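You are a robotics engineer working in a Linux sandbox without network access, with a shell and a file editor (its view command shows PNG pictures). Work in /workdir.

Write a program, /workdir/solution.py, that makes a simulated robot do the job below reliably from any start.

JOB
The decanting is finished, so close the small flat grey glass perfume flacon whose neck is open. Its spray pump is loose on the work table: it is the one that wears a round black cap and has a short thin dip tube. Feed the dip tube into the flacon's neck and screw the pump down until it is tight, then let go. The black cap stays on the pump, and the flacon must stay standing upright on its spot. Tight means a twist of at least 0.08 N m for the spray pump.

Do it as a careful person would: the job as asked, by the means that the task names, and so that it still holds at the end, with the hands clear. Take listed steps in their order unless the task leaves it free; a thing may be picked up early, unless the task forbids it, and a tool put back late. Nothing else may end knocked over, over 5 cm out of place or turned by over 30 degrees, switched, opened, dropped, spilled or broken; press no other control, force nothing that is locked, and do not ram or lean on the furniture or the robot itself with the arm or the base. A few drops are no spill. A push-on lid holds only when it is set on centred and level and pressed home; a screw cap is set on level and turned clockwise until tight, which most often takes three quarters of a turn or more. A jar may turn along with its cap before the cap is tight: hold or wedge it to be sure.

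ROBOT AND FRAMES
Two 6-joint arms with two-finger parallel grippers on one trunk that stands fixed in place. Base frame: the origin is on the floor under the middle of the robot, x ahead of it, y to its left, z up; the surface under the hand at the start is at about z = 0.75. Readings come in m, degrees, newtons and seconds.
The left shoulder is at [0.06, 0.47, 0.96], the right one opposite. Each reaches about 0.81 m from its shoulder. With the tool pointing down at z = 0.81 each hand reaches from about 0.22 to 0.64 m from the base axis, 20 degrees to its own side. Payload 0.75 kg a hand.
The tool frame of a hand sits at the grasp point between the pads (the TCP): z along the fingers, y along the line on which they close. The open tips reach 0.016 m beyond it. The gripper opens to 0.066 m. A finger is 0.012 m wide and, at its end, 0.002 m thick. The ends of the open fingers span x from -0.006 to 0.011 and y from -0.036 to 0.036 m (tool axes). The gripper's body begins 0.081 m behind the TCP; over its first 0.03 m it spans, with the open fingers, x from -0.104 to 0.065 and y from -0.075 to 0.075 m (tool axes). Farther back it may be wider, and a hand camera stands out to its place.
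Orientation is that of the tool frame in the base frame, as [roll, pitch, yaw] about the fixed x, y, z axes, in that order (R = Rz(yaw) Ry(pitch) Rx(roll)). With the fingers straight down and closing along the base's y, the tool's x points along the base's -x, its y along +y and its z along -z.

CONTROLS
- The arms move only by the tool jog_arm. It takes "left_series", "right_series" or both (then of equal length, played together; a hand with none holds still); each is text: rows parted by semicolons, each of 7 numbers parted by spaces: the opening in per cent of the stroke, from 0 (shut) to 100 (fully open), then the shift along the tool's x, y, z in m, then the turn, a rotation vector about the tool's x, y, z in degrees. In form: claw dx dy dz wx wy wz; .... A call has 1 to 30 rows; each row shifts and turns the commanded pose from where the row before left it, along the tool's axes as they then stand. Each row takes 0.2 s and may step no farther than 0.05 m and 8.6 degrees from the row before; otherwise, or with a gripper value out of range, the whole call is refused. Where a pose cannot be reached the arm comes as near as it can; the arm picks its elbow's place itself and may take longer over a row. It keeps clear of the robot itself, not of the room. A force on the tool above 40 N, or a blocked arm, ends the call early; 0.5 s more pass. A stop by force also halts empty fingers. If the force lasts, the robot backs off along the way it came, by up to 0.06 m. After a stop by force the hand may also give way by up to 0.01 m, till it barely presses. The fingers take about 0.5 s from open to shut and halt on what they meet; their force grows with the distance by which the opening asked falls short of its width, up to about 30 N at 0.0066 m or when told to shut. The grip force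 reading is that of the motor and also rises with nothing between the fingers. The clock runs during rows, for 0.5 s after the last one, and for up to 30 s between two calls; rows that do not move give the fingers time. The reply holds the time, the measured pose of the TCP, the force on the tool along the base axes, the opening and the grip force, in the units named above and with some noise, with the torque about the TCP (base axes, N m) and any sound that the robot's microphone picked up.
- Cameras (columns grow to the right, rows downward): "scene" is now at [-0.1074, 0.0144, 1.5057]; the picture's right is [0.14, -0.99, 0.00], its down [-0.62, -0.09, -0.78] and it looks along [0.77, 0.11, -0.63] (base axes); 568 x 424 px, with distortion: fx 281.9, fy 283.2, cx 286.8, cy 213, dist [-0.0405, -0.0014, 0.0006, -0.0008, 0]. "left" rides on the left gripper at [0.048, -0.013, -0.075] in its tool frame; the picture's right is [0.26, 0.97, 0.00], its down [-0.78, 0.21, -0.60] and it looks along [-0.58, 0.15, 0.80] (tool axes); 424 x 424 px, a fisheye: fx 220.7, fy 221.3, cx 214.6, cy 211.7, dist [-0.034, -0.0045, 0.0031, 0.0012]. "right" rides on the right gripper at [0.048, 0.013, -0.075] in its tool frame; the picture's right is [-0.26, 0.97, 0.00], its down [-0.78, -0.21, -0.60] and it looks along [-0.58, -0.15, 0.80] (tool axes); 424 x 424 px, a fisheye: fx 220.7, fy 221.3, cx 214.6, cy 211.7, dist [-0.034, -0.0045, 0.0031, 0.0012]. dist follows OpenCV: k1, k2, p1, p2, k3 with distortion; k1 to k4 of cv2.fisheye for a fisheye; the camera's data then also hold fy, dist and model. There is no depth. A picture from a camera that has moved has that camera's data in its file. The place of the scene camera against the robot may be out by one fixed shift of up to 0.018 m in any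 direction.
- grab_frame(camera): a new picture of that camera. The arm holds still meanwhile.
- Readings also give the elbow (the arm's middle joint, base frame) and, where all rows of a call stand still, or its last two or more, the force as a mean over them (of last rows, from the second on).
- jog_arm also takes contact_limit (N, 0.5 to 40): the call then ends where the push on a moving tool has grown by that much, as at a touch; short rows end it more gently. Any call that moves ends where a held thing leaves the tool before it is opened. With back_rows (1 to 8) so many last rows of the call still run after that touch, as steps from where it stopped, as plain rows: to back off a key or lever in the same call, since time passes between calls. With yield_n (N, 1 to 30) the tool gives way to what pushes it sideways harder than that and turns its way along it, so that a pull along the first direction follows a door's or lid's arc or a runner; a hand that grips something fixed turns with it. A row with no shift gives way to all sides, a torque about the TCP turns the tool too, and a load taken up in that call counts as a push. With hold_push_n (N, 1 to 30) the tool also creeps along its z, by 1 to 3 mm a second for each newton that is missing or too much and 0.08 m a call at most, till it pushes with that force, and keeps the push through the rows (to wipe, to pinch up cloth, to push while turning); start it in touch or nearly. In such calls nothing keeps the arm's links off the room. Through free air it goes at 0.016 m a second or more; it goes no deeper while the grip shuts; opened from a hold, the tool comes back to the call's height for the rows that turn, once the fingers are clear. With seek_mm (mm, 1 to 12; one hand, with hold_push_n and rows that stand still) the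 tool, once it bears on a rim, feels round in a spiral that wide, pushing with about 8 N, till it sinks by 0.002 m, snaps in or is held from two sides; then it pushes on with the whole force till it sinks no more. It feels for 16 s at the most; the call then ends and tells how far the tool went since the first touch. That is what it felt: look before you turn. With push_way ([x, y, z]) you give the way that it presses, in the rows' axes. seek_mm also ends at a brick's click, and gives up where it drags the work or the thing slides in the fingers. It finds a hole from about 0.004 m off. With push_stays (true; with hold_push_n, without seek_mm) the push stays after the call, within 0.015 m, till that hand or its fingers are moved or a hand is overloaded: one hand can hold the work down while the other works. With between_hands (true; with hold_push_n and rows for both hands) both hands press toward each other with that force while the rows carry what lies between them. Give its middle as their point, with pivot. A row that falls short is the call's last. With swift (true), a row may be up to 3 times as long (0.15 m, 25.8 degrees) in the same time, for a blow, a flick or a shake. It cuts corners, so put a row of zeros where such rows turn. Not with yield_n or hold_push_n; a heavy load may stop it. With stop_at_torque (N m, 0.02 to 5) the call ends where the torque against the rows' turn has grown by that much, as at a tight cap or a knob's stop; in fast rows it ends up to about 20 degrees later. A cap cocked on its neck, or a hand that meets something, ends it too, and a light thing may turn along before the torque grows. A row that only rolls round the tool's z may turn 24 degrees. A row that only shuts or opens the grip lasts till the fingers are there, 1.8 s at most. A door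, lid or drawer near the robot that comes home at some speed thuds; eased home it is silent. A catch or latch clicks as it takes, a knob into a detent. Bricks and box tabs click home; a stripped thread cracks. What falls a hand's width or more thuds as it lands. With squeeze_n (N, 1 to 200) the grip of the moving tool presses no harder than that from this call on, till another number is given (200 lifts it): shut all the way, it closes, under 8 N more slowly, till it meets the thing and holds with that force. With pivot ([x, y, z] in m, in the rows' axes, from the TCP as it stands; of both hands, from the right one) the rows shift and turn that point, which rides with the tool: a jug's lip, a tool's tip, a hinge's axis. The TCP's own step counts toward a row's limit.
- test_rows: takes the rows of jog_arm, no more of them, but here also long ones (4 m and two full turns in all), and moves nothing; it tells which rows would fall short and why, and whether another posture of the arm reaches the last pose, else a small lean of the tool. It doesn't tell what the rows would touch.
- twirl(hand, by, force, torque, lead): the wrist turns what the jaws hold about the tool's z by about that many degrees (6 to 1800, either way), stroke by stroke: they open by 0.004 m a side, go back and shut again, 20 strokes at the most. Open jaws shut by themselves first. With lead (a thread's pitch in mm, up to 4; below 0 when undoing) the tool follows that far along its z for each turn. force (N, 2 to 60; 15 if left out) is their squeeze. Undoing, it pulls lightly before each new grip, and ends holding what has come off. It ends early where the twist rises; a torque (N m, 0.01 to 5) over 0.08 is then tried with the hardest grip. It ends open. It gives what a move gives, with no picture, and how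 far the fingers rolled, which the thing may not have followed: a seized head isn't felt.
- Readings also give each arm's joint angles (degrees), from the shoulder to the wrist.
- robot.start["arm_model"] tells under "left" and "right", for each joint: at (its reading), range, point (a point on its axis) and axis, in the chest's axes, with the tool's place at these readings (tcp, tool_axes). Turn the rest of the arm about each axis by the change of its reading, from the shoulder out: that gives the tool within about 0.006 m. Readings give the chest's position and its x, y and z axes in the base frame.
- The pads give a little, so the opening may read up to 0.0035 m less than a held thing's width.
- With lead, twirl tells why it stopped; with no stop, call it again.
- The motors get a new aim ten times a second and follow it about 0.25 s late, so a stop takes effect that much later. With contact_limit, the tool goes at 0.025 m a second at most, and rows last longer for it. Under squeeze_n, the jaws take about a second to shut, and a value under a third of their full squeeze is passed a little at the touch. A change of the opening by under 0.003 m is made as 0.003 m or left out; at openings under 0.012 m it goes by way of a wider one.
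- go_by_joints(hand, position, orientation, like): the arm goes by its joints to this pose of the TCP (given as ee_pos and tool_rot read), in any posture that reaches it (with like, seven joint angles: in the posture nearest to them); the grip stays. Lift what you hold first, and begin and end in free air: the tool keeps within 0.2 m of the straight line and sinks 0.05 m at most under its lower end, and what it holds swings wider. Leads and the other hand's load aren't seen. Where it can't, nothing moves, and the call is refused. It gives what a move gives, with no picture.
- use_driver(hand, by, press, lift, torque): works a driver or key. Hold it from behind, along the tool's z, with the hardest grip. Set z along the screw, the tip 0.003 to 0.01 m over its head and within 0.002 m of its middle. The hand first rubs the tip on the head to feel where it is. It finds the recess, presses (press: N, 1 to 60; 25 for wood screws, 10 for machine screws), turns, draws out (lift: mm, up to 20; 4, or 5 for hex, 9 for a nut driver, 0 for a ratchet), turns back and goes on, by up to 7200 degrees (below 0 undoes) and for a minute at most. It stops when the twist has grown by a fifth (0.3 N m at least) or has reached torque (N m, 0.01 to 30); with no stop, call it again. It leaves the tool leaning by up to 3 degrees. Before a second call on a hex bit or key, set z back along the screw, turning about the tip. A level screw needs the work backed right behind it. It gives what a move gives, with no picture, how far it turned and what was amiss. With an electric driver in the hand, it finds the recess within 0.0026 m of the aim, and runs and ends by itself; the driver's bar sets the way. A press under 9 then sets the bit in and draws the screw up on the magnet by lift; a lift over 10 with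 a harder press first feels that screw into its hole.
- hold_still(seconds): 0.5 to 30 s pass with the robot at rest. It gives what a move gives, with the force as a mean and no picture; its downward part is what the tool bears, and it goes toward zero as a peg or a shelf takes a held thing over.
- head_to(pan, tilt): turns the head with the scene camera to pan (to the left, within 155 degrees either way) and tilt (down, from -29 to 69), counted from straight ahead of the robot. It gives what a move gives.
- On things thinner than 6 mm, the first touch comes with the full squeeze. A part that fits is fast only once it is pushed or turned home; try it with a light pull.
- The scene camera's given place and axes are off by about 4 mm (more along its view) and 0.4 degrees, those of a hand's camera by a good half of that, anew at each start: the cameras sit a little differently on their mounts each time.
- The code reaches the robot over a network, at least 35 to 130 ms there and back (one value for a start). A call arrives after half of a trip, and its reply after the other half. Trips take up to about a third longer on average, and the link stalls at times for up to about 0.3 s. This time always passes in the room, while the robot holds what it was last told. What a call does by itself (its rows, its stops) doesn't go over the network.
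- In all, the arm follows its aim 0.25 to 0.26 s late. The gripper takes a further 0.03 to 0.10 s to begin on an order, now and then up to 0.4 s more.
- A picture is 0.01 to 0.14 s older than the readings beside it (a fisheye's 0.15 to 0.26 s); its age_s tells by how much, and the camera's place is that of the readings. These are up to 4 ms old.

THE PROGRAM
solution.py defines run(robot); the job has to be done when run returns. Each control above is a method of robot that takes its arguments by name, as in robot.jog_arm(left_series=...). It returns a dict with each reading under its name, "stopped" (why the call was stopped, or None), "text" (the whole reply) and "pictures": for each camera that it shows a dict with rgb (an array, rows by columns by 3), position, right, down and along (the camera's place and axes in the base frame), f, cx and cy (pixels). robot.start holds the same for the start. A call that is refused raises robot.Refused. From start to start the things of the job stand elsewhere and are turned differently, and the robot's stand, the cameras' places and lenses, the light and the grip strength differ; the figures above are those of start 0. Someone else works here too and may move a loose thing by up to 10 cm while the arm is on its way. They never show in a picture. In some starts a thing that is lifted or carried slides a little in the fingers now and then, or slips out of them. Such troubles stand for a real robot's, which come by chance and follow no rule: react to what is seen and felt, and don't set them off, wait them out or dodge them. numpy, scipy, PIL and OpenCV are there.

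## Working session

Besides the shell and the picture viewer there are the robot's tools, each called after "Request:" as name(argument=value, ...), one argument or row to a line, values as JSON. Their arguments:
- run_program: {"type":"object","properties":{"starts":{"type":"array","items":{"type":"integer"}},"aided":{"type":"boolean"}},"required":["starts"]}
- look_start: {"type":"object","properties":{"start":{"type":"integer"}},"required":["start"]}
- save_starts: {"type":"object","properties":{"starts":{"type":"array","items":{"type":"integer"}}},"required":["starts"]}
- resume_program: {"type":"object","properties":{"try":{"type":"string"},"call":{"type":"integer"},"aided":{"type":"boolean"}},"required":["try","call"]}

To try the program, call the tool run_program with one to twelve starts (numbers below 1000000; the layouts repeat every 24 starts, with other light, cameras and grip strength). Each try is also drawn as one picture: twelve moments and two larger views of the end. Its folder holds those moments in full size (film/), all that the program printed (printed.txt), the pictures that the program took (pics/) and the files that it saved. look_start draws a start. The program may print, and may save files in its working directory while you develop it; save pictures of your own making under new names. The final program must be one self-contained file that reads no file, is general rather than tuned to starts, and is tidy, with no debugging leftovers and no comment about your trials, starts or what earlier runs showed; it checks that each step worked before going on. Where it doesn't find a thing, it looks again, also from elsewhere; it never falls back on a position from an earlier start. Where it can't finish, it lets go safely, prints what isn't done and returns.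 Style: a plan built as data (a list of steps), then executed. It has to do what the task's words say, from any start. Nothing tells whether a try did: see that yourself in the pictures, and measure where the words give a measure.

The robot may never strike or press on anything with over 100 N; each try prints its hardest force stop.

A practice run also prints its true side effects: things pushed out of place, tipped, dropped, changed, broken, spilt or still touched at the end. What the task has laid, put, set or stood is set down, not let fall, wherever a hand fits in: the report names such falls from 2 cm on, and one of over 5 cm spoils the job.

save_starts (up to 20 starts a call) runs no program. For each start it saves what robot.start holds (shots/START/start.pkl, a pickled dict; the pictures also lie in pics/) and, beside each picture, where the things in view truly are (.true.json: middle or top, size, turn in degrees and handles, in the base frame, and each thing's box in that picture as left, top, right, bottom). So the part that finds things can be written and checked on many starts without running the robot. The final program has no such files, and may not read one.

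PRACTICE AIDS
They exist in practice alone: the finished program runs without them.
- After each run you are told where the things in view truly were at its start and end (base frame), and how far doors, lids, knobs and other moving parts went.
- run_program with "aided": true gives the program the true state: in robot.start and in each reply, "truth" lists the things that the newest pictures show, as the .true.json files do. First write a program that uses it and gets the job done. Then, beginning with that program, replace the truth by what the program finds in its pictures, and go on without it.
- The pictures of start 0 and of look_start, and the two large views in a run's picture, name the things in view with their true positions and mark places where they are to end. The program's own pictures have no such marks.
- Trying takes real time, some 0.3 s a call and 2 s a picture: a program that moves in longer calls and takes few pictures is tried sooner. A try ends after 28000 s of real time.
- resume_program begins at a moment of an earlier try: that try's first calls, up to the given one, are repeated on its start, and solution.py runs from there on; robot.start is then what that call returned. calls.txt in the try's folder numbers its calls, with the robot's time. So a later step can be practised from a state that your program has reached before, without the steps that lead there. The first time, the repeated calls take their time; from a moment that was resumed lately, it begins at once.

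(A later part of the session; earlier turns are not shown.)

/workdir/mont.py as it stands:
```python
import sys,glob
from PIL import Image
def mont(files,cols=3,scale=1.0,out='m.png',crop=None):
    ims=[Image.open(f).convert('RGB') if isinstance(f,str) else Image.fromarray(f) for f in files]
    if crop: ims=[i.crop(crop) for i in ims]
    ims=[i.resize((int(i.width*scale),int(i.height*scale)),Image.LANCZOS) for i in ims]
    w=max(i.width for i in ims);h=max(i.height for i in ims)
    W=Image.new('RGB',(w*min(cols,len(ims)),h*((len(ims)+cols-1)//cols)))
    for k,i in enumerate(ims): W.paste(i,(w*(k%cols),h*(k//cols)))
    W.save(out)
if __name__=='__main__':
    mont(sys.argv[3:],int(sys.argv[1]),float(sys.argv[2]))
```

```bash
cd /workdir && cat src/c_arm.py src/d_planning.py
```

```text
# ---------------------------------------------------------------- arms

FULL_OPENING = 0.066
REACH = 0.578                                        # farther out, joint friction reads as a large force
PLAY = np.array([0.12, 1.0, 0.3, 0.2, 0.2, 0.25])    # degrees by which each joint trails its command
STIFFNESS = np.array([5.0, 5.4, 7.0, 1.0, 1.0, 1.0])  # N m per degree

Posture = namedtuple("Posture", "place axes elbow wrist")


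class Linkage:
    """Kinematics of one arm, for many poses at once, with the wrist always bent the same way."""

    def __init__(self, start, side):
        model = start["arm_model"][side]
        shoulder, elbow, wrist = np.array(model["point"])[[1, 3, 5]]
        self.sign = -1 if side == "left" else 1
        self.shoulder = np.array(start["chest position"]) + shoulder
        self.upper, self.fore = length(elbow - shoulder), length(wrist - elbow)
        self.hand = length(np.array(model["tcp"]) - wrist)
        ahead = (elbow - shoulder) @ heading(self.sign * model["at"][0])
        self.crank = np.degrees(np.arctan2(ahead, (elbow - shoulder)[2])) - model["at"][1]
        self.limits = np.delete(np.array(model["range"]), 2, 0) + [4, -4]
        self.limits[2, 0] = self.bend(REACH) + self.crank
        self.limits[4, 0] = 12

    def bend(self, distance):
        cosine = (distance ** 2 - self.upper ** 2 - self.fore ** 2) / (2 * self.upper * self.fore)
        return np.degrees(np.arccos(np.clip(cosine, -1, 1)))

    def posture(self, joints):
        q = np.moveaxis(np.asarray(joints), -1, 0)
        base = about("z", self.sign * q[0])
        elbow = self.shoulder + (base @ about("y", q[1] + self.crank))[..., 2] * self.upper
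        fore = base @ about("y", q[1] + q[2])
        wrist = elbow + fore[..., 2] * self.fore
        axes = fore @ about("z", self.sign * q[3]) @ about("y", q[4]) @ about("z", self.sign * q[5])
        return Posture(wrist + axes[..., 2] * self.hand, axes, elbow, wrist)

    def joints(self, place, axes):
        wrist = place - axes[..., 2] * self.hand - self.shoulder
        bend = self.bend(length(wrist))
        lifted = np.arctan2(self.fore * np.sin(np.radians(bend)), self.upper + self.fore * np.cos(np.radians(bend)))
        pitch = np.degrees(np.arctan2(length(wrist[..., :2]), wrist[..., 2]) - lifted)
        m = np.swapaxes(about("z", azimuth(wrist)) @ about("y", pitch + bend), -1, -2) @ axes
        return np.stack([self.sign * azimuth(wrist), pitch - self.crank, bend + self.crank,
                         self.sign * azimuth(m[..., 2]), np.degrees(np.arccos(np.clip(m[..., 2, 2], -1, 1))),
                         self.sign * np.degrees(np.arctan2(m[..., 2, 1], -m[..., 2, 0]))], -1)

    def slack(self, joints):
        """Degrees to the nearest limit; below zero where the posture is not to be used."""
        return np.minimum(joints - self.limits[:, 0], self.limits[:, 1] - joints).min(-1)

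    def jacobian(self, joints):
        """Shift (m) and turn (degrees) of the tool for each degree of each joint."""
        now, moved = self.posture(joints), self.posture(joints + 0.01 * np.eye(6))
        return np.hstack([moved.place - now.place, turn_vector(moved.axes @ now.axes.T)]).T / 0.01


class Link:
    """The robot and its latest readings."""

    def __init__(self, robot):
        self.robot, self.readings = robot, robot.start

    def call(self, control, **arguments):
        try:
            reply = getattr(self.robot, control)(**arguments)
        except self.robot.Refused as refusal:
            raise Setback(f"{control} was refused: {refusal}") from refusal
        self.readings = {**self.readings, **reply}
        return reply

    def view(self, camera, hand=None):
        return View(self.call("grab_frame", camera=camera)["pictures"][camera], hand)


class Arm:
    """One arm, steered by its joints so that their play and sag can be allowed for."""

    def __init__(self, link, side):
        self.link, self.side = link, side
        self.linkage = Linkage(link.robot.start, side)
        self.camera = np.array([0.048, 0.013 * self.linkage.sign, -0.075])
        self.opening = min(float(self.read("gripper_width")), FULL_OPENING)
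        self.load = None            # the held pump, in the tool's frame
        self.aim = self.joints      # the joints as commanded
        self.sag = np.zeros(6)      # command less reading, in the middle of the play
        self.way = np.zeros(6)      # the way in which each joint moved last

    def read(self, name):
        return np.array(self.link.readings[f"{self.side}_{name}"], float)

    @property
    def place(self):
        return self.read("ee_pos")

    @property
    def axes(self):
        return Rotation.from_euler("xyz", self.read("tool_rot"), degrees=True).as_matrix()

    @property
    def joints(self):
        """The joint readings, refined by the finer reading of the tool's place."""
        joints = np.delete(self.read("joint angles"), 2)
        miss = self.place - self.linkage.posture(joints).place
        system = np.vstack([self.linkage.jacobian(joints)[:3] * 1000, np.eye(6)])
        return joints + np.linalg.lstsq(system, np.r_[miss * 1000, np.zeros(6)], rcond=None)[0]

    def in_base(self, sight):
        return Sight(self.place + self.axes @ sight.place, self.axes @ sight.axes, sight.score)

    def in_tool(self, sight):
        return Sight((sight.place - self.place) @ self.axes, self.axes.T @ sight.axes, sight.score)

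    def view(self):
        return self.link.view(self.side, (self.place, self.axes, float(self.read("gripper_width"))))

    def rows(self, aims, pace):
        """Rows that lead the command through these joint values, at a share of the greatest pace."""
        joints = [self.aim]
        for aim in aims:
            fine = self.linkage.posture(np.linspace(joints[-1], aim, 9))
            shift = length(np.diff(fine.place, axis=0)).max() * 8
            twist = length(turn_vector(fine.axes[1:] @ fine.axes[:-1].transpose(0, 2, 1))).max() * 8
            count = max(shift / 0.045, twist / 8.2, np.abs(aim - joints[-1]).max() / 10) / pace
            joints.extend(np.linspace(joints[-1], aim, max(1, int(np.ceil(count))) + 1)[1:])
        places, axes, _, _ = self.linkage.posture(np.array(joints))
        return [[*((places[i + 1] - places[i]) @ axes[i]), *turn_vector(axes[i].T @ axes[i + 1])]
                for i in range(len(joints) - 1)]

    def command(self, aims, pace=1.0, rest=1, **options):
        """Send the command through these joint values; returns why it was stopped, or None."""
        claw = 100 * self.opening / FULL_OPENING
        rows = [" ".join(f"{v:.6f}" for v in (claw, *row)) for row in self.rows(aims, pace) + [[0] * 6] * rest]
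        stopped = None
        while rows and not stopped:
            series = {f"{self.side}_series": ";".join(rows[:30])}
            stopped, rows = self.link.call("jog_arm", **series, **options)["stopped"], rows[30:]
        if len(aims):
            self.aim = np.array(aims[-1])
        if stopped or np.abs(self.aim - self.joints).max() > 8:
            self.aim, self.way = self.joints, np.zeros(6)
        return stopped

    def follow(self, path, pace=1.0, free=True, **options):
        """Bring the joint readings along a path; `free` says that the tool touches nothing."""
        first = last = self.joints
        lead, way, aims = self.aim - first, self.way, []
        for joints in path:
            moving, sign = np.abs(joints - last) > 0.03, np.sign(joints - last)
            needed = np.where(moving & (sign != way), self.sag + 0.85 * PLAY * sign, lead)
            if np.abs(needed - lead).max() > 0.5 and np.abs(joints - last).max() > 0.6:
                aims.append(last + needed)
            lead, way, last = needed, np.where(moving, sign, way), joints
            aims.append(joints + lead)
        stopped = self.command(aims, pace, **options)
        if stopped:
            raise Setback(f"the {self.side} arm was stopped: {stopped}")
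        self.way = way
        if free:
            now = self.joints
            self.sag = np.where(np.abs(now - first) > 0.4, self.aim - now - PLAY * way, self.sag)

    def line(self, place, axes):
        """The joints along a straight line from where the tool is."""
        twist = turn_vector(axes @ self.axes.T)
        count = int(np.ceil(max(1, length(place - self.place) / 0.025, length(twist) / 8)))
        share = np.arange(1, count + 1)[:, None] / count
        return self.linkage.joints(self.place + share * (place - self.place), turn(share * twist) @ self.axes)

    def move(self, place, axes=None, within=None, pace=0.6, free=True):
        """Move in a straight line, and then trim the pose until it is right to `within` metres."""
        axes = self.axes if axes is None else axes
        path = self.line(place, axes)
        jumps = np.abs(np.diff([self.joints, *path], axis=0)).max()
        if self.linkage.slack(path).min() < min(-9, self.linkage.slack(self.joints) - 1) or jumps > 60:
            raise Setback(f"the {self.side} arm cannot reach there")
        self.follow(path, pace, free)
        for _ in range(4 if within else 0):
            if length(place - self.place) < within and length(turn_vector(axes @ self.axes.T)) < 1.0:
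                break
            self.follow([self.joints + self.correction(place, axes)], free=free)

    def correction(self, place, axes):
        """A small change of the joints toward a pose that avoids reversing the slackest of them."""
        weights = np.repeat([1 / 0.0003, 1 / 0.5], 3)
        system = np.vstack([self.linkage.jacobian(self.joints) * weights[:, None], 0.7 * np.eye(6)])
        wanted = np.r_[np.r_[place - self.place, turn_vector(axes @ self.axes.T)] * weights, np.zeros(6)]
        options = []
        for used in ([0, 1, 2, 3, 4, 5], [0, 2, 3, 4, 5], [0, 3, 4, 5]):
            change = np.zeros(6)
            change[used] = np.linalg.lstsq(system[:, used], wanted, rcond=None)[0]
            reversing = (change * self.way < -0.03) @ [0, 3, 1, 0, 0, 0]
            options.append((((system @ change - wanted) ** 2).sum() + reversing, change))
        return min(options, key=lambda option: option[0])[1]

    def lower(self, most, step=0.002):
        """Go down in short steps until something bears the tool; returns whether it does."""
        start, axes, stalls = self.place, self.axes, 0
        while start[2] - self.place[2] < most - step / 2 and stalls < 2:
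            height = self.place[2]
            self.move(np.r_[start[:2], height - step], axes, free=False)
            stalls = stalls + 1 if height - self.place[2] < 0.35 * step else 0
        return stalls == 2

    def press(self, force):
        """Set the command so that the tool bears down with about this force; with none, the joints go slack."""
        joints = self.joints
        levers = -np.degrees(self.linkage.jacobian(joints)[2])
        loaded = joints + self.sag + PLAY * np.sign(levers * force) + levers * force / STIFFNESS
        self.command([np.where(np.abs(levers) > 0.05, loaded, self.aim)])
        self.way = np.where(np.abs(levers) > 0.05, np.sign(levers * force), self.way)

    def open(self, opening):
        if abs(opening - self.opening) > 0.001:
            self.opening, self.load = opening, None
            self.command([], rest=2)

    def shut(self, force):
        self.opening = 0.0
        if self.command([], squeeze_n=force):
            self.command([], squeeze_n=force)

    def holds_cap(self):
        return self.opening == 0 and abs(self.read("gripper_width") - 2 * CAP_RADIUS + 0.001) < 0.004


# ---------------------------------------------------------------- planning

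DECK_EDGE, DECK_TOP = 0.22, 0.795       # the robot's own platform
CLUTTER_TOP = 0.93                      # whatever is not bare wood may stand this high
GLARE = 40                              # looking this way, the lamp's reflection hides the white tube
PAD = np.array([0.001, 0.0, 0.009])     # where the cap's middle lies between the fingers
PICK_OPENING = 0.036
HOVER = 0.075                           # this far over a grip the hand clears the flacon
FEED_SLANT = 35                         # the lean of the grip that can stand the pump upright

# Balls that cover a finger (outward from the pad, along z, radius) and the rest of a hand (x, y, z, radius).
FINGER_BALLS = np.array([[0.002, 0.010, 0.006], [0.005, -0.002, 0.008], [0.007, -0.017, 0.011],
                         [0.011, -0.036, 0.016], [0.015, -0.060, 0.022]])
HAND_BALLS = np.array([[0, y, -0.097, 0.024] for y in (-0.055, -0.02, 0.02, 0.055)] + [
    [0.048, 0, -0.090, 0.022], [-0.05, 0, -0.115, 0.025], [-0.083, 0, -0.105, 0.028],
    [0, 0, -0.14, 0.04], [0, 0, -0.2, 0.045]])
TIP_CORNERS = np.array(list(product((-0.006, 0.011), (-0.02, 0.02), (0.016,))))
FINGERTIPS = 4                          # so many of the balls come first and may reach the table


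def balls(arm, joints, opening, load=None):
    """Centres and radii of balls that cover an arm, the wider the less sure their place is."""
    place, axes, elbow, wrist = arm.linkage.posture(joints)
    half = max(opening / 2, CAP_RADIUS)
    hand = np.vstack([[[0.002, side * (half + y), z, r] for y, z, r in FINGER_BALLS for side in (1, -1)],
                      HAND_BALLS])
    if load:
        hand = np.vstack([hand, [*load.place, CAP_HALF], [*(load.place + TUBE_END * load.axes[:, 2]), 0.002]])
    centres = place[..., None, :] + hand[:, :3] @ np.swapaxes(axes, -1, -2)
    forearm = wrist[..., None, :] + np.linspace(0.25, 1, 4)[:, None] * (elbow - wrist)[..., None, :]
    radii = hand[:, 3] + np.minimum(0.05 * length(hand[:, :3]), 0.008)
    return np.concatenate([centres, forearm], -2), np.r_[radii, [0.05] * 4]


def gap_between(first, second):
    """The least gap between two sets of balls."""
    distances = length(first[0][..., :, None, :] - second[0][..., None, :, :])
    return (distances - first[1][:, None] - second[1]).min((-1, -2))


def shortfall(value, wanted, scale):
    return (np.maximum(wanted - value, 0) / scale) ** 2


class Table:
    """What stands in the arms' way: the clutter round the bare wood, the robot's deck and the flacon."""

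    def __init__(self, view):
        grid = table_map((0.4, 0.0), (0.45, 0.6), TABLE)
        wood = cv2.morphologyEx(np.uint8(view.wood(view.project(grid)) > 0.2), cv2.MORPH_OPEN, disc(0.008))
        bare = cv2.morphologyEx(wood, cv2.MORPH_CLOSE, disc(0.05)) | (grid[..., 0] < DECK_EDGE + 0.04)
        inside, outside = (cv2.distanceTransform(np.uint8(m), cv2.DIST_L2, 5) for m in (bare, 1 - bare))
        self.corner, self.free = grid[0, 0, :2], (inside - outside) * MAP_STEP
        self.flacon = None

    def room(self, points):
        """The level distance to the nearest clutter."""
        cells = np.clip((points[..., :2] - self.corner) / MAP_STEP, 0, np.array(self.free.shape) - 1).astype(int)
        return self.free[cells[..., 0], cells[..., 1]]

    def from_flacon(self, points):
        half = np.array([FLACON_HALF_WIDTH, FLACON_HALF_DEPTH])
        local = (points - self.flacon.place) @ about("z", azimuth(self.flacon.axes[:, 0]))
        aside = np.maximum(np.abs(local[..., :2]) - half, 0)
        return np.hypot(length(aside), np.maximum(points[..., 2] - TABLE - FLACON_HEIGHT + 0.006, 0))

    def gap(self, cover, flacon=True):
        """The least gap between a set of balls and anything that stands here."""
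        centres, radii = cover
        x, z = centres[..., 0], centres[..., 2]
        gaps = [np.where(np.arange(len(radii)) < FINGERTIPS, 1.0, z - TABLE),
                np.hypot(np.maximum(x - DECK_EDGE, 0), np.maximum(z - DECK_TOP, 0)),
                np.hypot(np.maximum(self.room(centres) + 0.03, 0), np.maximum(z - CLUTTER_TOP, 0))]
        if flacon and self.flacon:
            gaps.append(self.from_flacon(centres))
        return (np.min(gaps, 0) - radii).min(-1)

    def cost(self, arm, places, axes, opening, rise=0.0, flacon=True):
        """How awkward tool poses are, together with the poses `rise` above them; infinite where they cannot be."""
        total = 0
        for height in {0.0, rise / 2, rise}:
            joints = arm.linkage.joints(places + height * UP, axes)
            slack, gap = arm.linkage.slack(joints), self.gap(balls(arm, joints, opening), flacon)
            here = shortfall(slack, 12, 8) + shortfall(gap, 0.02, 0.008) + shortfall(joints[..., 4], 28, 12)
            total = np.maximum(total, np.where((slack > 0) & (gap > 0), here, np.inf))
        return total


def grip_pose(cap, tube, slant, spin, roll):
    """Tool poses that take a lying pump by its cap, slanted toward the tube and rolled about it."""
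    axes = about("z", tube) @ about("x", roll) @ leaning(0.0, slant, spin)
    places = cap - axes @ PAD
    lowest = ((TIP_CORNERS - PAD) @ axes[..., 2, :, None])[..., 0].min(-1) + CAP_RADIUS
    return places + axes[..., 2] * (np.maximum(0.0015 - lowest, 0) / axes[..., 2, 2])[..., None], axes


def feed_pose(mouth, toward, height):
    """Tool poses that hold the pump upright with the cap's middle this far over the mouth."""
    axes = leaning(toward, 90.0 - FEED_SLANT)
    return mouth + height * UP - axes @ PAD, axes


def viewpoints(arm, target):
    """Tool poses that have the target in the part of the hand's picture beyond the fingers, and the lines of sight."""
    toward, lean, spin, distance = choices(range(0, 360, 15), range(0, 81, 10), (0, 180), (0.13, 0.16, 0.2, 0.25))
    axes = leaning(toward, lean, spin)
    sight = unit([0.033, 0, 0.016] - arm.camera) * distance[:, None]
    return target - apply(axes, arm.camera + sight), axes, apply(axes, sight)


def elevation(sight):
    return np.degrees(np.arcsin(-unit(sight)[..., 2]))


def dazzle(sight):
    """How much a line of sight runs into the glare on the table."""
    return shortfall(np.hypot(wrap(azimuth(sight) - GLARE), 0.7 * (elevation(sight) - 25)), 45, 10)


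def cheapest(costs, what):
    if not np.isfinite(np.min(costs)):
        raise Setback(f"there is no room or reach to {what}")
    return np.unravel_index(np.argmin(costs), np.shape(costs))


def route(table, arm, other, goal):
    """Joint corners of the shortest way to a goal that stays high and clear of the table's things and the other arm."""
    def exits(joints):
        place, axes, _, _ = arm.linkage.posture(joints)
        options = [joints - [0, lift, 0, 0, 0, 0] for lift in (0, 5, 12, 22, 35)]
        options += list(arm.linkage.joints(place + np.outer([0.06, 0.12], 0.5 * UP - axes[:, 2]), axes))
        return [q for q in options if q is options[0] or (arm.linkage.slack(q) > -9 and np.abs(q - joints).max() < 50)]

    start, others = arm.joints, balls(other, other.joints, other.opening, other.load)
    ways = []
    for out, back in product(exits(start), exits(goal)):
        corners = np.array([start, out, back, goal])
        path = np.vstack([np.linspace(a, b, n) for a, b, n in zip(corners, corners[1:], (5, 30, 5))])
        cover = balls(arm, path, arm.opening, arm.load)
        lowest = (cover[0][..., 2] - cover[1]).min(-1) - TABLE - FLACON_HEIGHT
        gaps = np.array([table.gap(cover), gap_between(cover, others), lowest])
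        wanted = np.minimum(np.minimum(gaps[:, :1], gaps[:, -1:]) - 0.002, 0.025)
        lack = np.maximum(wanted - gaps, 0).max()
        ways.append((1e4 * lack + np.abs(np.diff(corners, axis=0)).max(1).sum(), lack, corners[1:]))
    _, lack, corners = min(ways, key=lambda way: way[0])
    if lack > 0.015:
        raise Setback(f"the {arm.side} arm has no clear way")
    return corners
```

```bash
cd /workdir && cat src/e_job.py src/h_plan.py
```

```text
# ---------------------------------------------------------------- the job

WORK_CENTRE, WORK_HALF = np.array([0.42, 0.0, TABLE]), (0.23, 0.32)
COMB = list(product((0.34, 0.49), (0.0, 0.17, -0.17)))
MIDWAY = np.array([0.33, 0.0, TABLE])   # both arms reach here
AROUND = np.arange(0, 360, 10)
FEED_GRIP = (FEED_SLANT, 180, 0)
STAND_OFF = 0.05                        # from this far back the feeding hand sees the whole flacon
PUMP_SEEN, FLACON_SEEN = 0.55, 0.25     # the least scores that confirm a thing where it is expected
PUMP_SURE, FLACON_SURE = 0.7, 0.35      # and those that count anywhere
PROBES = np.vstack([np.zeros(3), ring(0.0014, 0, 6)[[0, 3, 1, 4, 2, 5]]])


class Job:
    def __init__(self, robot):
        self.link = Link(robot)
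        self.arms = [Arm(self.link, side) for side in ("left", "right")]
        self.table = Table(View(robot.start["pictures"]["scene"]))
        self.state = "lost"     # the pump is lost, lying, held, in the neck or tight
        self.pump = None        # where it lies
        self.feeder = None      # the arm that brings it to the neck
        self.lookouts = []      # the flacon and the held pump as each hand's camera sees them
        self.surveys = 0

    def other(self, arm):
        return self.arms[arm is self.arms[0]]

    @property
    def mouth(self):
        return np.r_[self.table.flacon.place[:2], TABLE + FLACON_HEIGHT]

    # ---- moving about

    def travel(self, arm, place, axes):
        goal = arm.linkage.joints(place, axes)
        if arm.linkage.slack(goal) < -9:
            raise Setback(f"the {arm.side} arm cannot reach there")
        arm.follow(route(self.table, arm, self.other(arm), goal), pace=0.7 if arm.load else 1.0)

    def park(self, arm):
        toward = 25 * arm.linkage.sign
        place = arm.linkage.shoulder + 0.25 * heading(toward) + 0.07 * UP
        if length(place - arm.place) > 0.03:
            self.travel(arm, place, leaning(toward, 0))

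    def backdrop_cost(self, target, sights):
        """How poorly a thing would stand out from what lies behind it along these lines of sight."""
        behind = target + sights * ((target[2] - TABLE) / np.maximum(-sights[..., 2:], 0.01))
        return dazzle(sights) + np.minimum(shortfall(self.table.room(behind), 0.03, 0.025), 3)

    def look_at(self, target, distance, slope):
        """A picture of a target, taken by an empty hand from about this distance and elevation."""
        options = []
        for arm in self.arms:
            places, axes, sights = viewpoints(arm, target)
            costs = (self.table.cost(arm, places, axes, FULL_OPENING) + self.backdrop_cost(target, sights)
                     + ((length(sights) - distance) / 0.03) ** 2 + ((elevation(sights) - slope) / 12) ** 2
                     + shortfall(places[:, 2], TABLE + 0.11, 0.005)
                     + np.abs(arm.linkage.joints(places, axes) - arm.joints).max(1) / 100)
            best = np.argmin(costs)
            options.append((np.inf if arm.load else costs[best], arm, places[best], axes[best]))
        _, arm, place, axes = options[cheapest([option[0] for option in options], "look at the table")[0]]
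        self.park(self.other(arm))
        arm.open(FULL_OPENING)
        self.travel(arm, place, axes)
        return arm.view()

    # ---- finding the things

    def find_flacon(self):
        for arm in self.arms:
            self.park(arm)
        self.link.call("head_to", pan=(0, 10, -10)[self.surveys % 3], tilt=52)
        self.surveys += 1
        self.views = [self.link.view("scene")]
        self.table = Table(self.views[0])
        self.table.flacon = self.locate(search_flacon, FLACON_SURE, "the flacon")

    def find_pump(self):
        self.pump = self.locate(search_pump, PUMP_SURE, "the pump")
        self.state = "lying"

    def locate(self, search, sure, name):
        """Follow the head camera's leads, and then comb the table, until a hand's picture shows the thing."""
        leads = [lead.place for lead in search(self.views[0], WORK_CENTRE, WORK_HALF)[:3] if lead.score > 0.15]
        best = ranked(search(view, WORK_CENTRE, WORK_HALF)[0] for view in self.views[1:])[0]
        for lead in leads + COMB:
            if best.score > sure:
                break
            self.views.append(self.look_at(np.r_[lead[:2], TABLE + 0.02], 0.2, 70))
            best = search(self.views[-1], WORK_CENTRE, WORK_HALF)[0]
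        if best.score <= sure:
            raise Setback(f"{name} is not to be seen on the table")
        return best

    def sight_pump(self, view):
        """Find the lying pump in a close picture, near where it was or farther off."""
        for half in (0.05, 0.14):
            self.pump = ranked([search_pump(view, self.pump.place, half)[0], self.pump._replace(score=PUMP_SURE)])[0]
            if self.pump.score > PUMP_SURE:
                return self.follow_pump(view, 0.003)
        raise Setback("the pump is not where it was seen")

    def follow_pump(self, view, doubt):
        self.pump = refine(pump_score, view, self.pump, doubt, 0, spin=3, depth=doubt)
        if self.pump.score < PUMP_SEEN:
            raise Setback("the pump is no longer under the hand")

    def sight_flacon(self, view):
        """The flacon in a close picture, near where it was."""
        sight = search_flacon(view, self.mouth, 0.02)[0]
        if sight.score < FLACON_SEEN or length((sight.place - self.mouth)[:2]) > 0.04:
            raise Setback("the flacon is not where it was seen")
        return refine(flacon_score, view, sight, 0.003, 2, spin=3, depth=0.004, pitch=2)

    # ---- picking up and laying down

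    def lying(self):
        """The lying pump's place and the azimuth of its tube."""
        return self.pump.place, azimuth(self.pump.axes[:, 2])

    def grip_cost(self, arm, cap, tube, slant, spin, roll):
        level = cap * [1, 1, 0] + (TABLE + CAP_RADIUS) * UP
        return self.table.cost(arm, *grip_pose(level, tube, slant, spin, roll), PICK_OPENING, HOVER) + (roll / 10) ** 2

    def feed_costs(self, arm, towards):
        """How awkward it is to feed the tube with the fingers pointing to these azimuths."""
        near = feed_pose(self.mouth, towards, SEATED)
        far = feed_pose(self.mouth - STAND_OFF * heading(towards), towards, TUBE_END + 0.025)
        return (np.maximum(self.table.cost(arm, *near, 0, 0.07, flacon=False), self.table.cost(arm, *far, 0, flacon=False))
                + self.backdrop_cost(self.mouth, heading(towards) - 0.6 * UP))

    def plan_feed_grip(self):
        """The arm and grip that take the pump as it lies so that it can be stood upright over the neck."""
        costs = [self.grip_cost(arm, *self.lying(), *FEED_GRIP) + self.feed_costs(arm, AROUND).min()
                 for arm in self.arms]
        return min(costs), self.arms[np.argmin(costs)], FEED_GRIP

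    def staging_spots(self):
        """Places and azimuths at which the pump would lie well for the feeding grip, with their costs."""
        x, y, tubes = choices(np.arange(0.27, 0.48, 0.03), np.arange(-0.24, 0.25, 0.03), range(0, 360, 15))
        spots = np.column_stack([x, y, np.full_like(x, TABLE + CAP_RADIUS)])
        costs = np.min([np.maximum(*(self.grip_cost(arm, spots, tubes + off, *FEED_GRIP) for off in (-10, 10)))
                        + self.feed_costs(arm, AROUND).min() for arm in self.arms], 0)
        costs = np.minimum(costs, 25 + 100 * length(spots - MIDWAY))
        for point in (spots, spots + TUBE_END * heading(tubes), spots - 0.1 * heading(tubes)):
            costs += shortfall(self.table.from_flacon(point), 0.07, 0.02)
        costs += shortfall(self.table.room(spots), 0.07, 0.02) + length(spots - self.pump.place) / 0.3
        few = np.argsort(costs)[:600]
        return spots[few], tubes[few], costs[few]

    def plan_carry(self):
        """The arm and grip that can take the pump as it lies and lay it on a good staging spot."""
        spots, tubes, costs = self.staging_spots()
        grips = choices(range(-50, 41, 5), (0, 180), (-16, -8, 0, 8, 16))
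        plans = []
        for arm in self.arms:
            picks = self.grip_cost(arm, *self.lying(), *grips) + (grips[0] / 30) ** 2
            for k in np.argsort(picks)[:12]:
                onward = (costs + self.grip_cost(arm, spots, tubes, *grips[:, k])).min()
                plans.append((picks[k] + onward, arm, tuple(grips[:, k])))
        return min(plans, key=lambda plan: plan[0])

    def hover_over_pump(self, planner):
        """Hover over the pump and plan anew by what the hand sees, until the plan holds; gives its arm and grip."""
        plan = planner()
        for _ in range(4):
            cost, arm, grip = plan
            cheapest([cost], "take the pump")
            self.park(self.other(arm))
            arm.open(FULL_OPENING)
            cap, tube = self.lying()
            place, axes = grip_pose(cap, tube, *grip)
            self.travel(arm, np.r_[place[:2], TABLE + 0.018 + HOVER], axes)
            view = arm.view()
            self.sight_pump(view)
            flacon = search_flacon(view, self.pump.place, 0.12)[0]
            if flacon.score > FLACON_SURE:
                self.table.flacon = flacon
            plan = planner()
            near = length((self.pump.place - cap)[:2]) < 0.03 and abs(wrap(self.lying()[1] - tube)) < 20
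            if near and self.grip_cost(arm, *self.lying(), *grip) < min(cost, plan[0]) + 3:
                return arm, grip
        raise Setback("the hand does not come to rest over the pump")

    def pick_up(self, arm, grip):
        """Go down round the cap until the fingertips touch the table, grip it and lift it."""
        arm.open(PICK_OPENING)
        for height, within, doubt in ((0.06, None, None), (0.028, 0.002, 0.004), (0.011, 0.001, 0.002)):
            place, axes = grip_pose(*self.lying(), *grip)
            arm.move(place + height * UP, axes, within)
            if doubt:
                self.follow_pump(arm.view(), doubt)
        place, axes = grip_pose(*self.lying(), *grip)
        arm.move(place + 0.007 * UP, axes, free=False)
        arm.lower(0.014)
        arm.press(0)
        self.follow_pump(arm.view(), 0.0015)
        load = arm.in_tool(self.pump)
        arm.shut(25)
        if not arm.holds_cap():
            raise Setback("the fingers missed the cap")
        arm.load = Sight(load.place * [1, 0, 1], frame(load.axes[:, 2] * [1, 0, 1], np.array([0, 1.0, 0])), 0)
        arm.move(arm.place + HOVER * UP)
        arm.load = arm.in_tool(self.see_load(arm, arm.view()))
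        if arm.load.score < PUMP_SEEN:
            raise Setback("the pump is not to be seen in the fingers")

    def see_load(self, arm, view, shown=TUBE_END):
        """The pump in the fingers, as it sat there before unless it has plainly shifted."""
        if not arm.holds_cap():
            raise Setback("the pump has slipped out of the fingers")
        score, before = partial(pump_score, shown=shown), arm.in_base(arm.load)
        same, shifted = refine(score, view, before, 0.0005, 0.5, 0.5), refine(score, view, before, 0.003, 3, 3)
        return shifted if shifted.score > same.score + 0.1 else same

    def lay_down(self, arm, spot, axes):
        """Set the held pump down with its cap on a spot and leave it there."""
        place = spot - axes @ arm.load.place
        self.travel(arm, place + HOVER * UP, axes)
        arm.load = arm.in_tool(self.see_load(arm, arm.view()))
        arm.move(spot - axes @ arm.load.place + 0.012 * UP, axes, free=False)
        if not arm.lower(0.035, 0.0025):
            raise Setback("the table does not take the pump")
        arm.press(0)
        self.pump = arm.in_base(arm.load)
        arm.open(2 * CAP_RADIUS + 0.006)
        arm.open(PICK_OPENING)
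        arm.move(arm.place + HOVER * UP)
        self.sight_pump(arm.view())

    def stage_pump(self):
        """Lay the pump anew until one of the arms can take it with the feeding grip."""
        for _ in range(3):
            if self.plan_feed_grip()[0] < 8:
                return
            arm, grip = self.hover_over_pump(self.plan_carry)
            self.pick_up(arm, grip)
            spots, tubes, costs = self.staging_spots()
            best = cheapest(costs + self.grip_cost(arm, spots, tubes, *grip), "lay the pump down")
            self.lay_down(arm, spots[best], grip_pose(spots[best], tubes[best], *grip)[1])
        raise Setback("the pump does not come to lie within reach")

    def take_pump(self):
        self.feeder, grip = self.hover_over_pump(self.plan_feed_grip)
        self.pick_up(self.feeder, grip)
        self.state = "held"

    # ---- feeding the tube into the neck

    def plan_feed(self):
        """The azimuth to which the feeder's fingers point, and a pose from which the other hand looks across them."""
        arm, watcher, mouth = self.feeder, self.other(self.feeder), self.mouth
        places, axes, sights = viewpoints(watcher, mouth)
        views = (self.table.cost(watcher, places, axes, FULL_OPENING) + self.backdrop_cost(mouth + 0.015 * UP, sights)
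                 + (length(sights) / 0.12) ** 2 + ((elevation(sights) - 30) / 10) ** 2)
        few = np.argsort(views)[:200]
        cover = balls(watcher, watcher.linkage.joints(places[few], axes[few]), FULL_OPENING)
        lines = mouth - sights[few, None] * np.linspace(0.3, 1, 8)[:, None], np.full(8, 0.012)
        costs = self.feed_costs(arm, AROUND)[:, None] + views[few]
        for row, toward in zip(costs, AROUND):
            row += ((1 - np.abs(np.sin(np.radians(azimuth(sights[few]) - toward)))) / 0.15) ** 2
            own = [balls(arm, arm.linkage.joints(*feed_pose(mouth - back * heading(toward), toward, height)), 0)
                   for back, height in ((0, SEATED), (0, 0.05), (0, 0.08), (STAND_OFF, 0.07))]
            gap = np.min([gap_between(cover, each) for each in own], 0)
            row += np.where(gap > 0.015, shortfall(gap, 0.04, 0.01), np.inf)
            row += shortfall(gap_between(lines, own[1]), 0.005, 0.005)
        i, k = cheapest(costs, "feed the tube and watch it")
        return AROUND[i], places[few[k]], axes[few[k]]

    def come_over_neck(self):
        """Hold the pump upright over the flacon, with the other hand's camera looking on."""
        arm, watcher = self.feeder, self.other(self.feeder)
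        toward, *watching = self.plan_feed()
        axes = feed_pose(self.mouth, toward, 0)[1]
        axes = righting(axes @ arm.load.axes[:, 2]) @ axes
        self.park(watcher)
        watcher.open(FULL_OPENING)
        self.travel(arm, self.mouth + (TUBE_END + 0.025) * UP - STAND_OFF * heading(toward) - axes @ arm.load.place, axes)
        self.travel(watcher, *watching)
        watched, flacon = (self.sight_flacon(hand.view()) for hand in (watcher, arm))
        arm.move(flacon.place + (TUBE_END + 0.018) * UP - axes @ arm.load.place, axes, 0.002)
        self.table.flacon = refine(flacon_score, arm.view(), flacon, 0.004, 1.5, spin=2, depth=0.003)
        shifted = arm.in_base(arm.load).place + watched.place - self.table.flacon.place
        pump = refine(pump_score, watcher.view(), arm.in_base(arm.load)._replace(place=shifted), 0.006, 5)
        self.watched = watched, arm.in_tool(pump)

    def sight_mouth(self, shown):
        """The way from the cap to the mouth and the tube's direction, by the pictures of both hands.

        Each camera tells well how the neck lies to the side of the tube, and little else."""
        arm, view = self.feeder, self.feeder.view()
        self.table.flacon = refine(flacon_score, view, self.table.flacon, 0.002, 0.5, spin=1)
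        sightings = [(view.eye, self.see_load(arm, view, shown), self.table.flacon)]
        view, (flacon, load) = self.other(arm).view(), self.watched
        flacon = refine(flacon_score, view, flacon, 0.001, 0.3, spin=1)
        pump = refine(partial(pump_score, shown=shown), view, arm.in_base(load), 0.002, 2 if shown == TUBE_END else 0.5)
        sightings.append((view.eye, pump, flacon))
        self.watched = flacon, arm.in_tool(pump)
        if min(flacon.score, self.table.flacon.score) < 0.6 * FLACON_SEEN or pump.score < PUMP_SEEN:
            raise Setback("the neck or the tube is out of sight")
        axes = arm.in_base(arm.load).axes
        ways, ups = [], [(np.eye(3) / 6 ** 2, UP @ axes)]
        for eye, pump, flacon in sightings:
            basis = pump.axes.T @ frame(flacon.place - eye, pump.axes[:, 2])
            ways.append((basis / np.square([0.0003, 0.003, 0.02]) @ basis.T, (flacon.place - pump.place) @ pump.axes))
            ups.append((np.outer(basis[:, 0], basis[:, 0]) / 1.5 ** 2, flacon.axes[:, 2] @ pump.axes))
        way, up = (np.linalg.solve(sum(w for w, _ in pairs), sum(w @ v for w, v in pairs)) for pairs in (ways, ups))
        axes = righting(-axes @ unit(up)) @ axes
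        self.sightings = sightings
        return axes @ way, axes[:, 2]

    def feed_tube(self):
        """Stand the pump upright with its tube over the mouth, and lower the tube halfway in."""
        arm = self.feeder
        for attempt in range(7):
            way, tube = self.sight_mouth(TUBE_END)
            miss, lean = length((way - TUBE_END * tube)[:2]), np.degrees(length(tube[:2]))
            if miss < 0.0012 and lean < 2 + attempt / 2 and -way[2] < TUBE_END + 0.012:
                break
            axes, tube = (righting(tube) @ arm.axes, -UP) if lean > 2 else (arm.axes, tube)
            over = way + (0.007 + min(miss, 0.008) / 2) * UP - TUBE_END * tube
            arm.move(arm.in_base(arm.load).place + over - axes @ arm.load.place, axes, 0.0007)
        else:
            raise Setback("the tube's tip does not settle over the mouth")
        arm.move(arm.place + way - 0.037 * tube, free=False)

    def sink_housing(self):
        """Lower the pump's housing into the mouth, trying spots round the aim while it lands on the rim."""
        arm = self.feeder
        way, tube = self.sight_mouth(0.033)
        if length(np.cross(way, tube)) > 0.005 or -way[2] > 0.043:
            raise Setback("the tube is not in the neck")
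        rim = arm.place + way - HOUSING_END * tube
        start, axes = rim + 0.005 * UP, arm.axes
        for probe in PROBES:
            arm.move(start + probe, axes, 0.0005, free=False)
            arm.lower(arm.place[2] - rim[2] + HOUSING_END - SEATED + 0.003)
            if arm.place[2] < rim[2] - 0.0055:
                return
            start[2] = arm.place[2] + 0.0025
            arm.move(np.r_[arm.place[:2], start[2]], axes, free=False)
        raise Setback("the pump does not go down into the neck")

    def leave_pump(self):
        arm = self.feeder
        arm.press(0)
        arm.open(2 * CAP_RADIUS + 0.004)
        arm.open(0.044)
        self.state = "in the neck"
        arm.move(arm.place + 0.06 * UP - 0.02 * arm.axes[:, 2])


# ---------------------------------------------------------------- the plan

Step = namedtuple("Step", "aim action")

PLAN = [
    Step("find the flacon", Job.find_flacon),
    Step("find the pump", Job.find_pump),
    Step("lay the pump within reach", Job.stage_pump),
    Step("take the pump by its cap", Job.take_pump),
    Step("hold the pump over the neck", Job.come_over_neck),
    Step("feed the tube into the neck", Job.feed_tube),
    Step("sink the pump onto the neck", Job.sink_housing),
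    Step("leave the pump on the neck", Job.leave_pump),
    Step("look", lambda job: job.other(job.feeder).view()),
]


def run(robot):
    job = Job(robot)
    for step in PLAN:
        print(step.aim)
        try:
            step.action(job)
        except Setback as setback:
            print("not done:", setback)
            return
```

```bash
cd /workdir && cat dev/aid.py tools.py t_v.py t_last.py t_search.py
```

```text
# ======== development wrapper
import pickle, traceback, sys
np.set_printoptions(precision=4, suppress=True, linewidth=170)
LOG = []; STATE = {'n': 0, 'truth': {}, 'time': 0}
NAMES = {'small perfume flacon': 'F', 'round flacon cap': 'C', 'spray pump': 'P'}
def _mm(v): return np.round(np.asarray(v) * 1000, 1)
_call = Link.call
def call(self, control, **a):
    r = _call(self, control, **a); STATE['n'] += 1; STATE['time'] = self.readings.get('time')
    T = {}
    for t in r.get('truth') or []:
        if t['name'] in NAMES:
            k = NAMES[t['name']]
            if k == 'P':
                c = [x for x in r['truth'] if x['name'] == 'round flacon cap']
                if not c or length(np.array(c[0]['centre']) - t['centre']) > 0.035: continue
            T[k] = (np.array(t['centre']), t['yaw'], t['tilt'])
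    if control == 'grab_frame':
        STATE['truth'] = T
        for p in r['pictures'].values(): p['n'] = STATE['n']; p['cam'] = a['camera']; p['truth'] = T
        print('  [%d t=%.0f] %s' % (STATE['n'], STATE['time'], a['camera']), ' '.join('%s%s y%.0f t%.0f' % (k, _mm(v[0]).astype(int), v[1], v[2]) for k, v in sorted(T.items())))
    elif r.get('stopped') or r.get('sound'): print('  [%d] stop' % STATE['n'], r.get('stopped'), r.get('sound'))
    return r
Link.call = call
def _kind(score): return 'flacon' if score is flacon_score else 'pump'
_refine = refine
def refine(score, view, guess, *a, **k):
    s = _refine(score, view, guess, *a, **k); kind = _kind(score); T = view.picture.get('truth', {})
    t = T.get('F' if kind == 'flacon' else 'C'); e = _mm(s.place - t[0] - (0.026 * UP if kind == 'flacon' else 0)) if t else None
    print('      %s %.2f moved %s err %s ax %s' % (kind, s.score, _mm(s.place - guess.place), e, s.axes[:, 2].round(2)))
    LOG.append(dict(op='refine', kind=kind, n=view.picture.get('n'), guess=tuple(guess), args=a, kw=getattr(score, 'keywords', {}), out=tuple(s), step=STATE.get('step')))
    return s
PICS = {}
def _logged(f, kind):
    def g(view, centre, half):
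        r = f(view, centre, half); s = r[0]
        print('      search %s %.2f/%.2f %s az %.0f' % (kind, s.score, r[1].score if len(r) > 1 else 0, _mm(s.place), azimuth(s.axes[:, 0 if kind == 'flacon' else 2])))
        LOG.append(dict(op='search', kind=kind, n=view.picture.get('n'), args=(centre, half), out=tuple(s), step=STATE.get('step')))
        return r
    return g
search_pump, search_flacon = _logged(search_pump, 'pump'), _logged(search_flacon, 'flacon')
_view = View.__init__
def _init(self, picture, hand=None):
    _view(self, picture, hand); picture['hand'] = hand; PICS[picture.get('n', 0)] = picture
View.__init__ = _init
def _trace(cls, name, show):
    f = getattr(cls, name)
    def g(self, *a, **k):
        r = f(self, *a, **k); print('   ', name, show(self, r, *a)); return r
    setattr(cls, name, g)
_trace(Job, 'plan_carry', lambda s, r: (round(r[0], 1), r[1].side, [int(x) for x in r[2]]))
_trace(Job, 'plan_feed_grip', lambda s, r: (round(r[0], 1), r[1].side))
_trace(Job, 'plan_feed', lambda s, r: (r[0], r[1].round(3), r[2][:, 2].round(2), r[2][:, 0].round(2)))
_trace(Arm, 'shut', lambda s, r, f: (s.side, float(s.read('gripper_width')), s.place, s.read('ft_force')))
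def _gap(s, r, *a):
    T = STATE['truth']; out = 'way %s tube %s' % (_mm(r[0]), r[1].round(3))
    if len(T) == 3: out += ' TRUE %s %s t%s' % (_mm(T['F'][0] + 0.026 * UP - T['C'][0]), unit(T['P'][0] - T['C'][0]).round(2), T['C'][2])
    LOG.append(dict(op='mouth', n=STATE['n'], sightings=[(e, tuple(p), tuple(f)) for e, p, f in s.sightings], out=r))
    return out
_trace(Job, 'sight_mouth', _gap)
_trace(Arm, 'move', lambda s, r, p, *a: '%s to %s miss %s F %s call %d' % (s.side, _mm(p), _mm(s.place - p), s.read('ft_force').round(0), STATE['n']) if not STATE.get('lower') else '\b')
_lower = Arm.lower
def lower(self, *a, **k):
    STATE['lower'] = True; out = sys.stdout; sys.stdout = open('/dev/null', 'w'); z = self.place[2]
    try: r = _lower(self, *a, **k)
    finally: STATE['lower'] = False; sys.stdout = out
    print('    lower', r, 'by %.1f' % ((z - self.place[2]) * 1e3), _mm(self.place), self.read('ft_force').round(0), 'call', STATE['n']); return r
Arm.lower = lower
_trace(Arm, 'press', lambda s, r, f: '%s %s F %s' % (f, _mm(s.place), s.read('ft_force').round(0)))
def _marked(step):
    def action(job):
        STATE['step'] = step.aim; print('== call', STATE['n'], 't', STATE['time']); return step.action(job)
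    return step._replace(action=action)
PLAN[:] = [_marked(s) for s in PLAN]
_run = run
def run(robot):
    out = sys.stdout; sys.stdout = open('debug.txt', 'w')
    try: _run(robot)
    except Exception: traceback.print_exc(file=sys.stdout)
    finally:
        pickle.dump((LOG, PICS), open('log.pkl', 'wb')); sys.stdout.close(); sys.stdout = out
        print(''.join(open('debug.txt').readlines()[-1:])[:200])
import json,pickle,glob,numpy as np,cv2
from PIL import Image
from mont import mont
np.set_printoptions(precision=4,suppress=True,linewidth=170)
def source(parts='abcdefgh'):
    return ''.join(open(f).read() for f in sorted(glob.glob('/workdir/src/*.py')) if f.split('/')[-1][0] in parts)
def pic(path):
    path=path.replace('.png',''); d=json.load(open(path+'.json')); d['rgb']=np.array(Image.open(path+'.png').convert('RGB')); return d
def shot_truth(i):
    seen={}
    for c in ['scene','left','right']:
        for t in json.load(open(f'/workdir/shots/{i}/pics/000_{c}.true.json'))['things']: seen[t['name']]=t
    return seen
def drawn(ns,view,sight,kind,half=0.05,n=240,layer=None,gamma=1.0):
    "rectified crop round a sighting with the model's outline"
    unit,UP,outline=ns['unit'],ns['UP'],ns['outline']; shape=ns['BODY_SHAPE'] if kind=='flacon' else ns['CAP_SHAPE']
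    place,axes=sight[0],sight[1]; P=place+axes@(shape.mean(0)+(0.016*UP if kind=='pump' else 0.008*UP))
    a=unit(P-view.eye); r=unit(np.cross(a,UP)); d=np.cross(a,r); g=np.linspace(-half,half,n)
    G=P+g[None,:,None]*r+g[:,None,None]*d; uv=view.project(G).astype(np.float32)
    if layer: im=np.repeat(np.clip(60+view.greyness(0.8,uv)*190,0,255).astype(np.uint8)[...,None],3,-1)
    else: im=(255*(cv2.remap(view.picture['rgb'],uv[...,0],uv[...,1],cv2.INTER_CUBIC)/255.)**gamma).astype(np.uint8)
    hid=~view.shows(G); im[hid&((np.indices(hid.shape).sum(0)%6)==0)]=(0,90,200)
    extra=ns['ring'](0.00525,0,12) if kind=='flacon' else np.outer([0.014,0.022,0.035,0.047],UP)
    for Q,col in [(outline(shape,(view.eye-place)@axes,40)[0],(0,255,0)),(extra,(255,0,0))]:
        D=place+Q@axes.T-view.eye; D=D/(D@a)[:,None]*np.linalg.norm(P-view.eye)
        for x,y in zip(D@r,D@d): cv2.circle(im,(int((x+half)/2/half*(n-1)*16),int((y+half)/2/half*(n-1)*16)),14,col,-1,cv2.LINE_AA,4)
    return np.ascontiguousarray(im)
def label(im,t):
    cv2.putText(im,t,(2,12),cv2.FONT_HERSHEY_SIMPLEX,0.42,(0,0,0),3,cv2.LINE_AA); cv2.putText(im,t,(2,12),cv2.FONT_HERSHEY_SIMPLEX,0.42,(255,255,0),1,cv2.LINE_AA); return im
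from tools import *
exec(source('ab'))
def energy(view,blur):
    if ('edge',blur) not in view.layers:
        L=view.layer('light',0.7); e=np.hypot(cv2.Sobel(L,cv2.CV_32F,1,0),cv2.Sobel(L,cv2.CV_32F,0,1))/8
        view.layers['edge',blur]=cv2.GaussianBlur(np.minimum(e,0.12),(0,0),blur)
def make(k):
  def f2(view, places, axes, width):
    eye = (view.eye - places[0]) @ axes[0]
    pixels, normals, weights = view.across(*outline(BODY_SHAPE, eye, 96), places, axes)
    blur = 0.6 * width
    outer, inner = pixels + normals * width, pixels - normals * width
    go,gi=(1-view.at('grey',blur,x)/view.wood_tint for x in (outer,inner))
    go=np.maximum(go,-0.12)
    step = np.abs(view.at("light", blur, inner) - view.at("light", blur, outer))
    grey=np.tanh((gi-go)/(0.45*np.maximum(1-go,0.35)))*np.clip(2 - step / 0.5, 0, 1)*np.clip((0.9-go)/0.2,0,1)
    energy(view,0.4*width)
    edge=np.tanh((view.at('edge',0.4*width,pixels-normals*(width-1.5)*0.5)-view.at('edge',0.4*width,pixels+normals*(1+width)))/0.04)
    return (grey+k*edge) @ weights
  return f2
def zoom(v,s,n=190,half=0.036):
    P=s.place-0.016*UP; a=unit(P-v.eye); r=unit(np.cross(a,UP)); d=np.cross(a,r); g=np.linspace(-half,half,n)
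    return P,a,r,d,g
cases=[('022_start31',81),('022_start47',83),('022_start25',90),('022_start25',91),('022_start25',110),('022_start28',87),('022_start28',88),('021_start28',72),('021_start26',61),('022_start26',100),('022_start26',101),('021_start25',56)]
ims=[]
for run,n in cases:
    L,P=pickle.load(open(f'runs/{run}/log.pkl','rb'))
    n=min(P,key=lambda k:abs(k-n)); v=View(P[n],P[n]['hand']); T=P[n]['truth']['F']
    g=Sight(T[0]+0.026*UP,about('z',T[1]),0); res=[]
    for sc in (flacon_score,make(0),make(0.5)):
        s=ranked(refine(sc,v,g._replace(place=g.place+o),0.006,2,3,0.004,2) for o in [0*UP,*ring(0.012,0,4)])[0]
        s=refine(sc,v,s,0.002,1,2,0.002,1); res.append(s)
    ref=res[2]
    for s in res:
        Pc=ref.place-0.016*UP; a=unit(Pc-v.eye); r=unit(np.cross(a,UP)); d=np.cross(a,r); half=0.038; N=256; gg=np.linspace(-half,half,N)
        im=cv2.remap(v.picture['rgb'],np.float32(v.project(Pc+gg[None,:,None]*r+gg[:,None,None]*d)),None,cv2.INTER_CUBIC)
        im=np.uint8(np.clip((im-im.mean())*1.6+120,0,255))
        for Q,col in [(outline(BODY_SHAPE,(v.eye-s.place)@s.axes,40)[0],(0,255,0)),(ring(0.00525,0,10),(255,0,0))]:
            D=s.place+Q@s.axes.T-v.eye; D=D/(D@a)[:,None]*length(Pc-v.eye)
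            for x,y in zip(D@r,D@d): cv2.circle(im,(int((x+half)/2/half*(N-1)*16),int((y+half)/2/half*(N-1)*16)),12,col,-1,cv2.LINE_AA,4)
        ims.append(label(im,'%s %d %.2f'%(run[-2:],n,s.score)))
    print(run,n,[(round((s.place-ref.place)@r*1e3,1),round(np.degrees(s.axes[:,2]@r),1)) for s in res])
mont(ims,6,1)
from tools import *
import sys
ims=[]
for a in sys.argv[1:]:
    run,k=a.split(':'); L,P=pickle.load(open(glob.glob(f'runs/{run}/log.pkl')[0],'rb'))
    ns=[int(x) for x in k.split(',')] if not k.startswith('-') else sorted(P)[int(k):]
    for n in ns: ims.append(label(P[n]['rgb'].copy(),'%s %d %s'%(run,n,P[n].get('cam'))))
mont(ims,3 if len(ims)<7 else 4,1.1 if len(ims)<7 else 0.9)
from tools import *
import sys
exec(source('ab'))
c=np.array([0.42,0]); h=np.array([0.23,0.32]); ims=[]
for f in sorted(sum([glob.glob(f'runs/{a}*/log.pkl') for a in sys.argv[1:]],[])):
    L,P=pickle.load(open(f,'rb')); Fl=[p['truth']['F'] for p in P.values() if 'F' in p.get('truth',{})][0]
    for n,p in P.items():
        if 'cam' not in p: continue
        if 'hand' not in p and p['cam']!='scene':
            A=np.array([[0.26,-0.78,-0.58],[0.97,0.21,0.15],[0,-0.6,0.8]]); cam=np.array([0.048,-0.013,-0.075])
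            if p['cam']=='right': A=np.array([[-0.26,-0.78,-0.58],[0.97,-0.21,-0.15],[0,-0.6,0.8]]); cam[1]*=-1
            u,_,w=np.linalg.svd(View(p).axes@A.T); R=u@w; p['hand']=(p['position']-R@cam,R,0.066 if n in(6,9,32,34) else 0.036)
        v=View(p,p.get('hand')); T=p['truth']
        F=search_flacon(v,c,h); C=search_pump(v,c,h)
        print(f[5:16],n,p['cam'],'F %.2f/%.2f'%(F[0].score,F[min(1,len(F)-1)].score),((F[0].place-Fl[0]-UP*.026)*1000).round(0),'%.0f'%wrap(azimuth(F[0].axes[:,0])-Fl[1],180),'| C %.2f/%.2f'%(C[0].score,C[min(1,len(C)-1)].score),((C[0].place-T['C'][0])*1000).round(0) if 'C' in T else C[0].place)
        for s in F[:2]:
            if s.score>0.28 or (p['cam']=='scene' and s is F[0]): ims+=[label(drawn(globals(),v,s,'flacon',n=200),'%s %d %.2f'%(f[14:16],n,s.score)),drawn(globals(),v,s,'flacon',n=200,layer=1)]
mont(ims,8,1)
```

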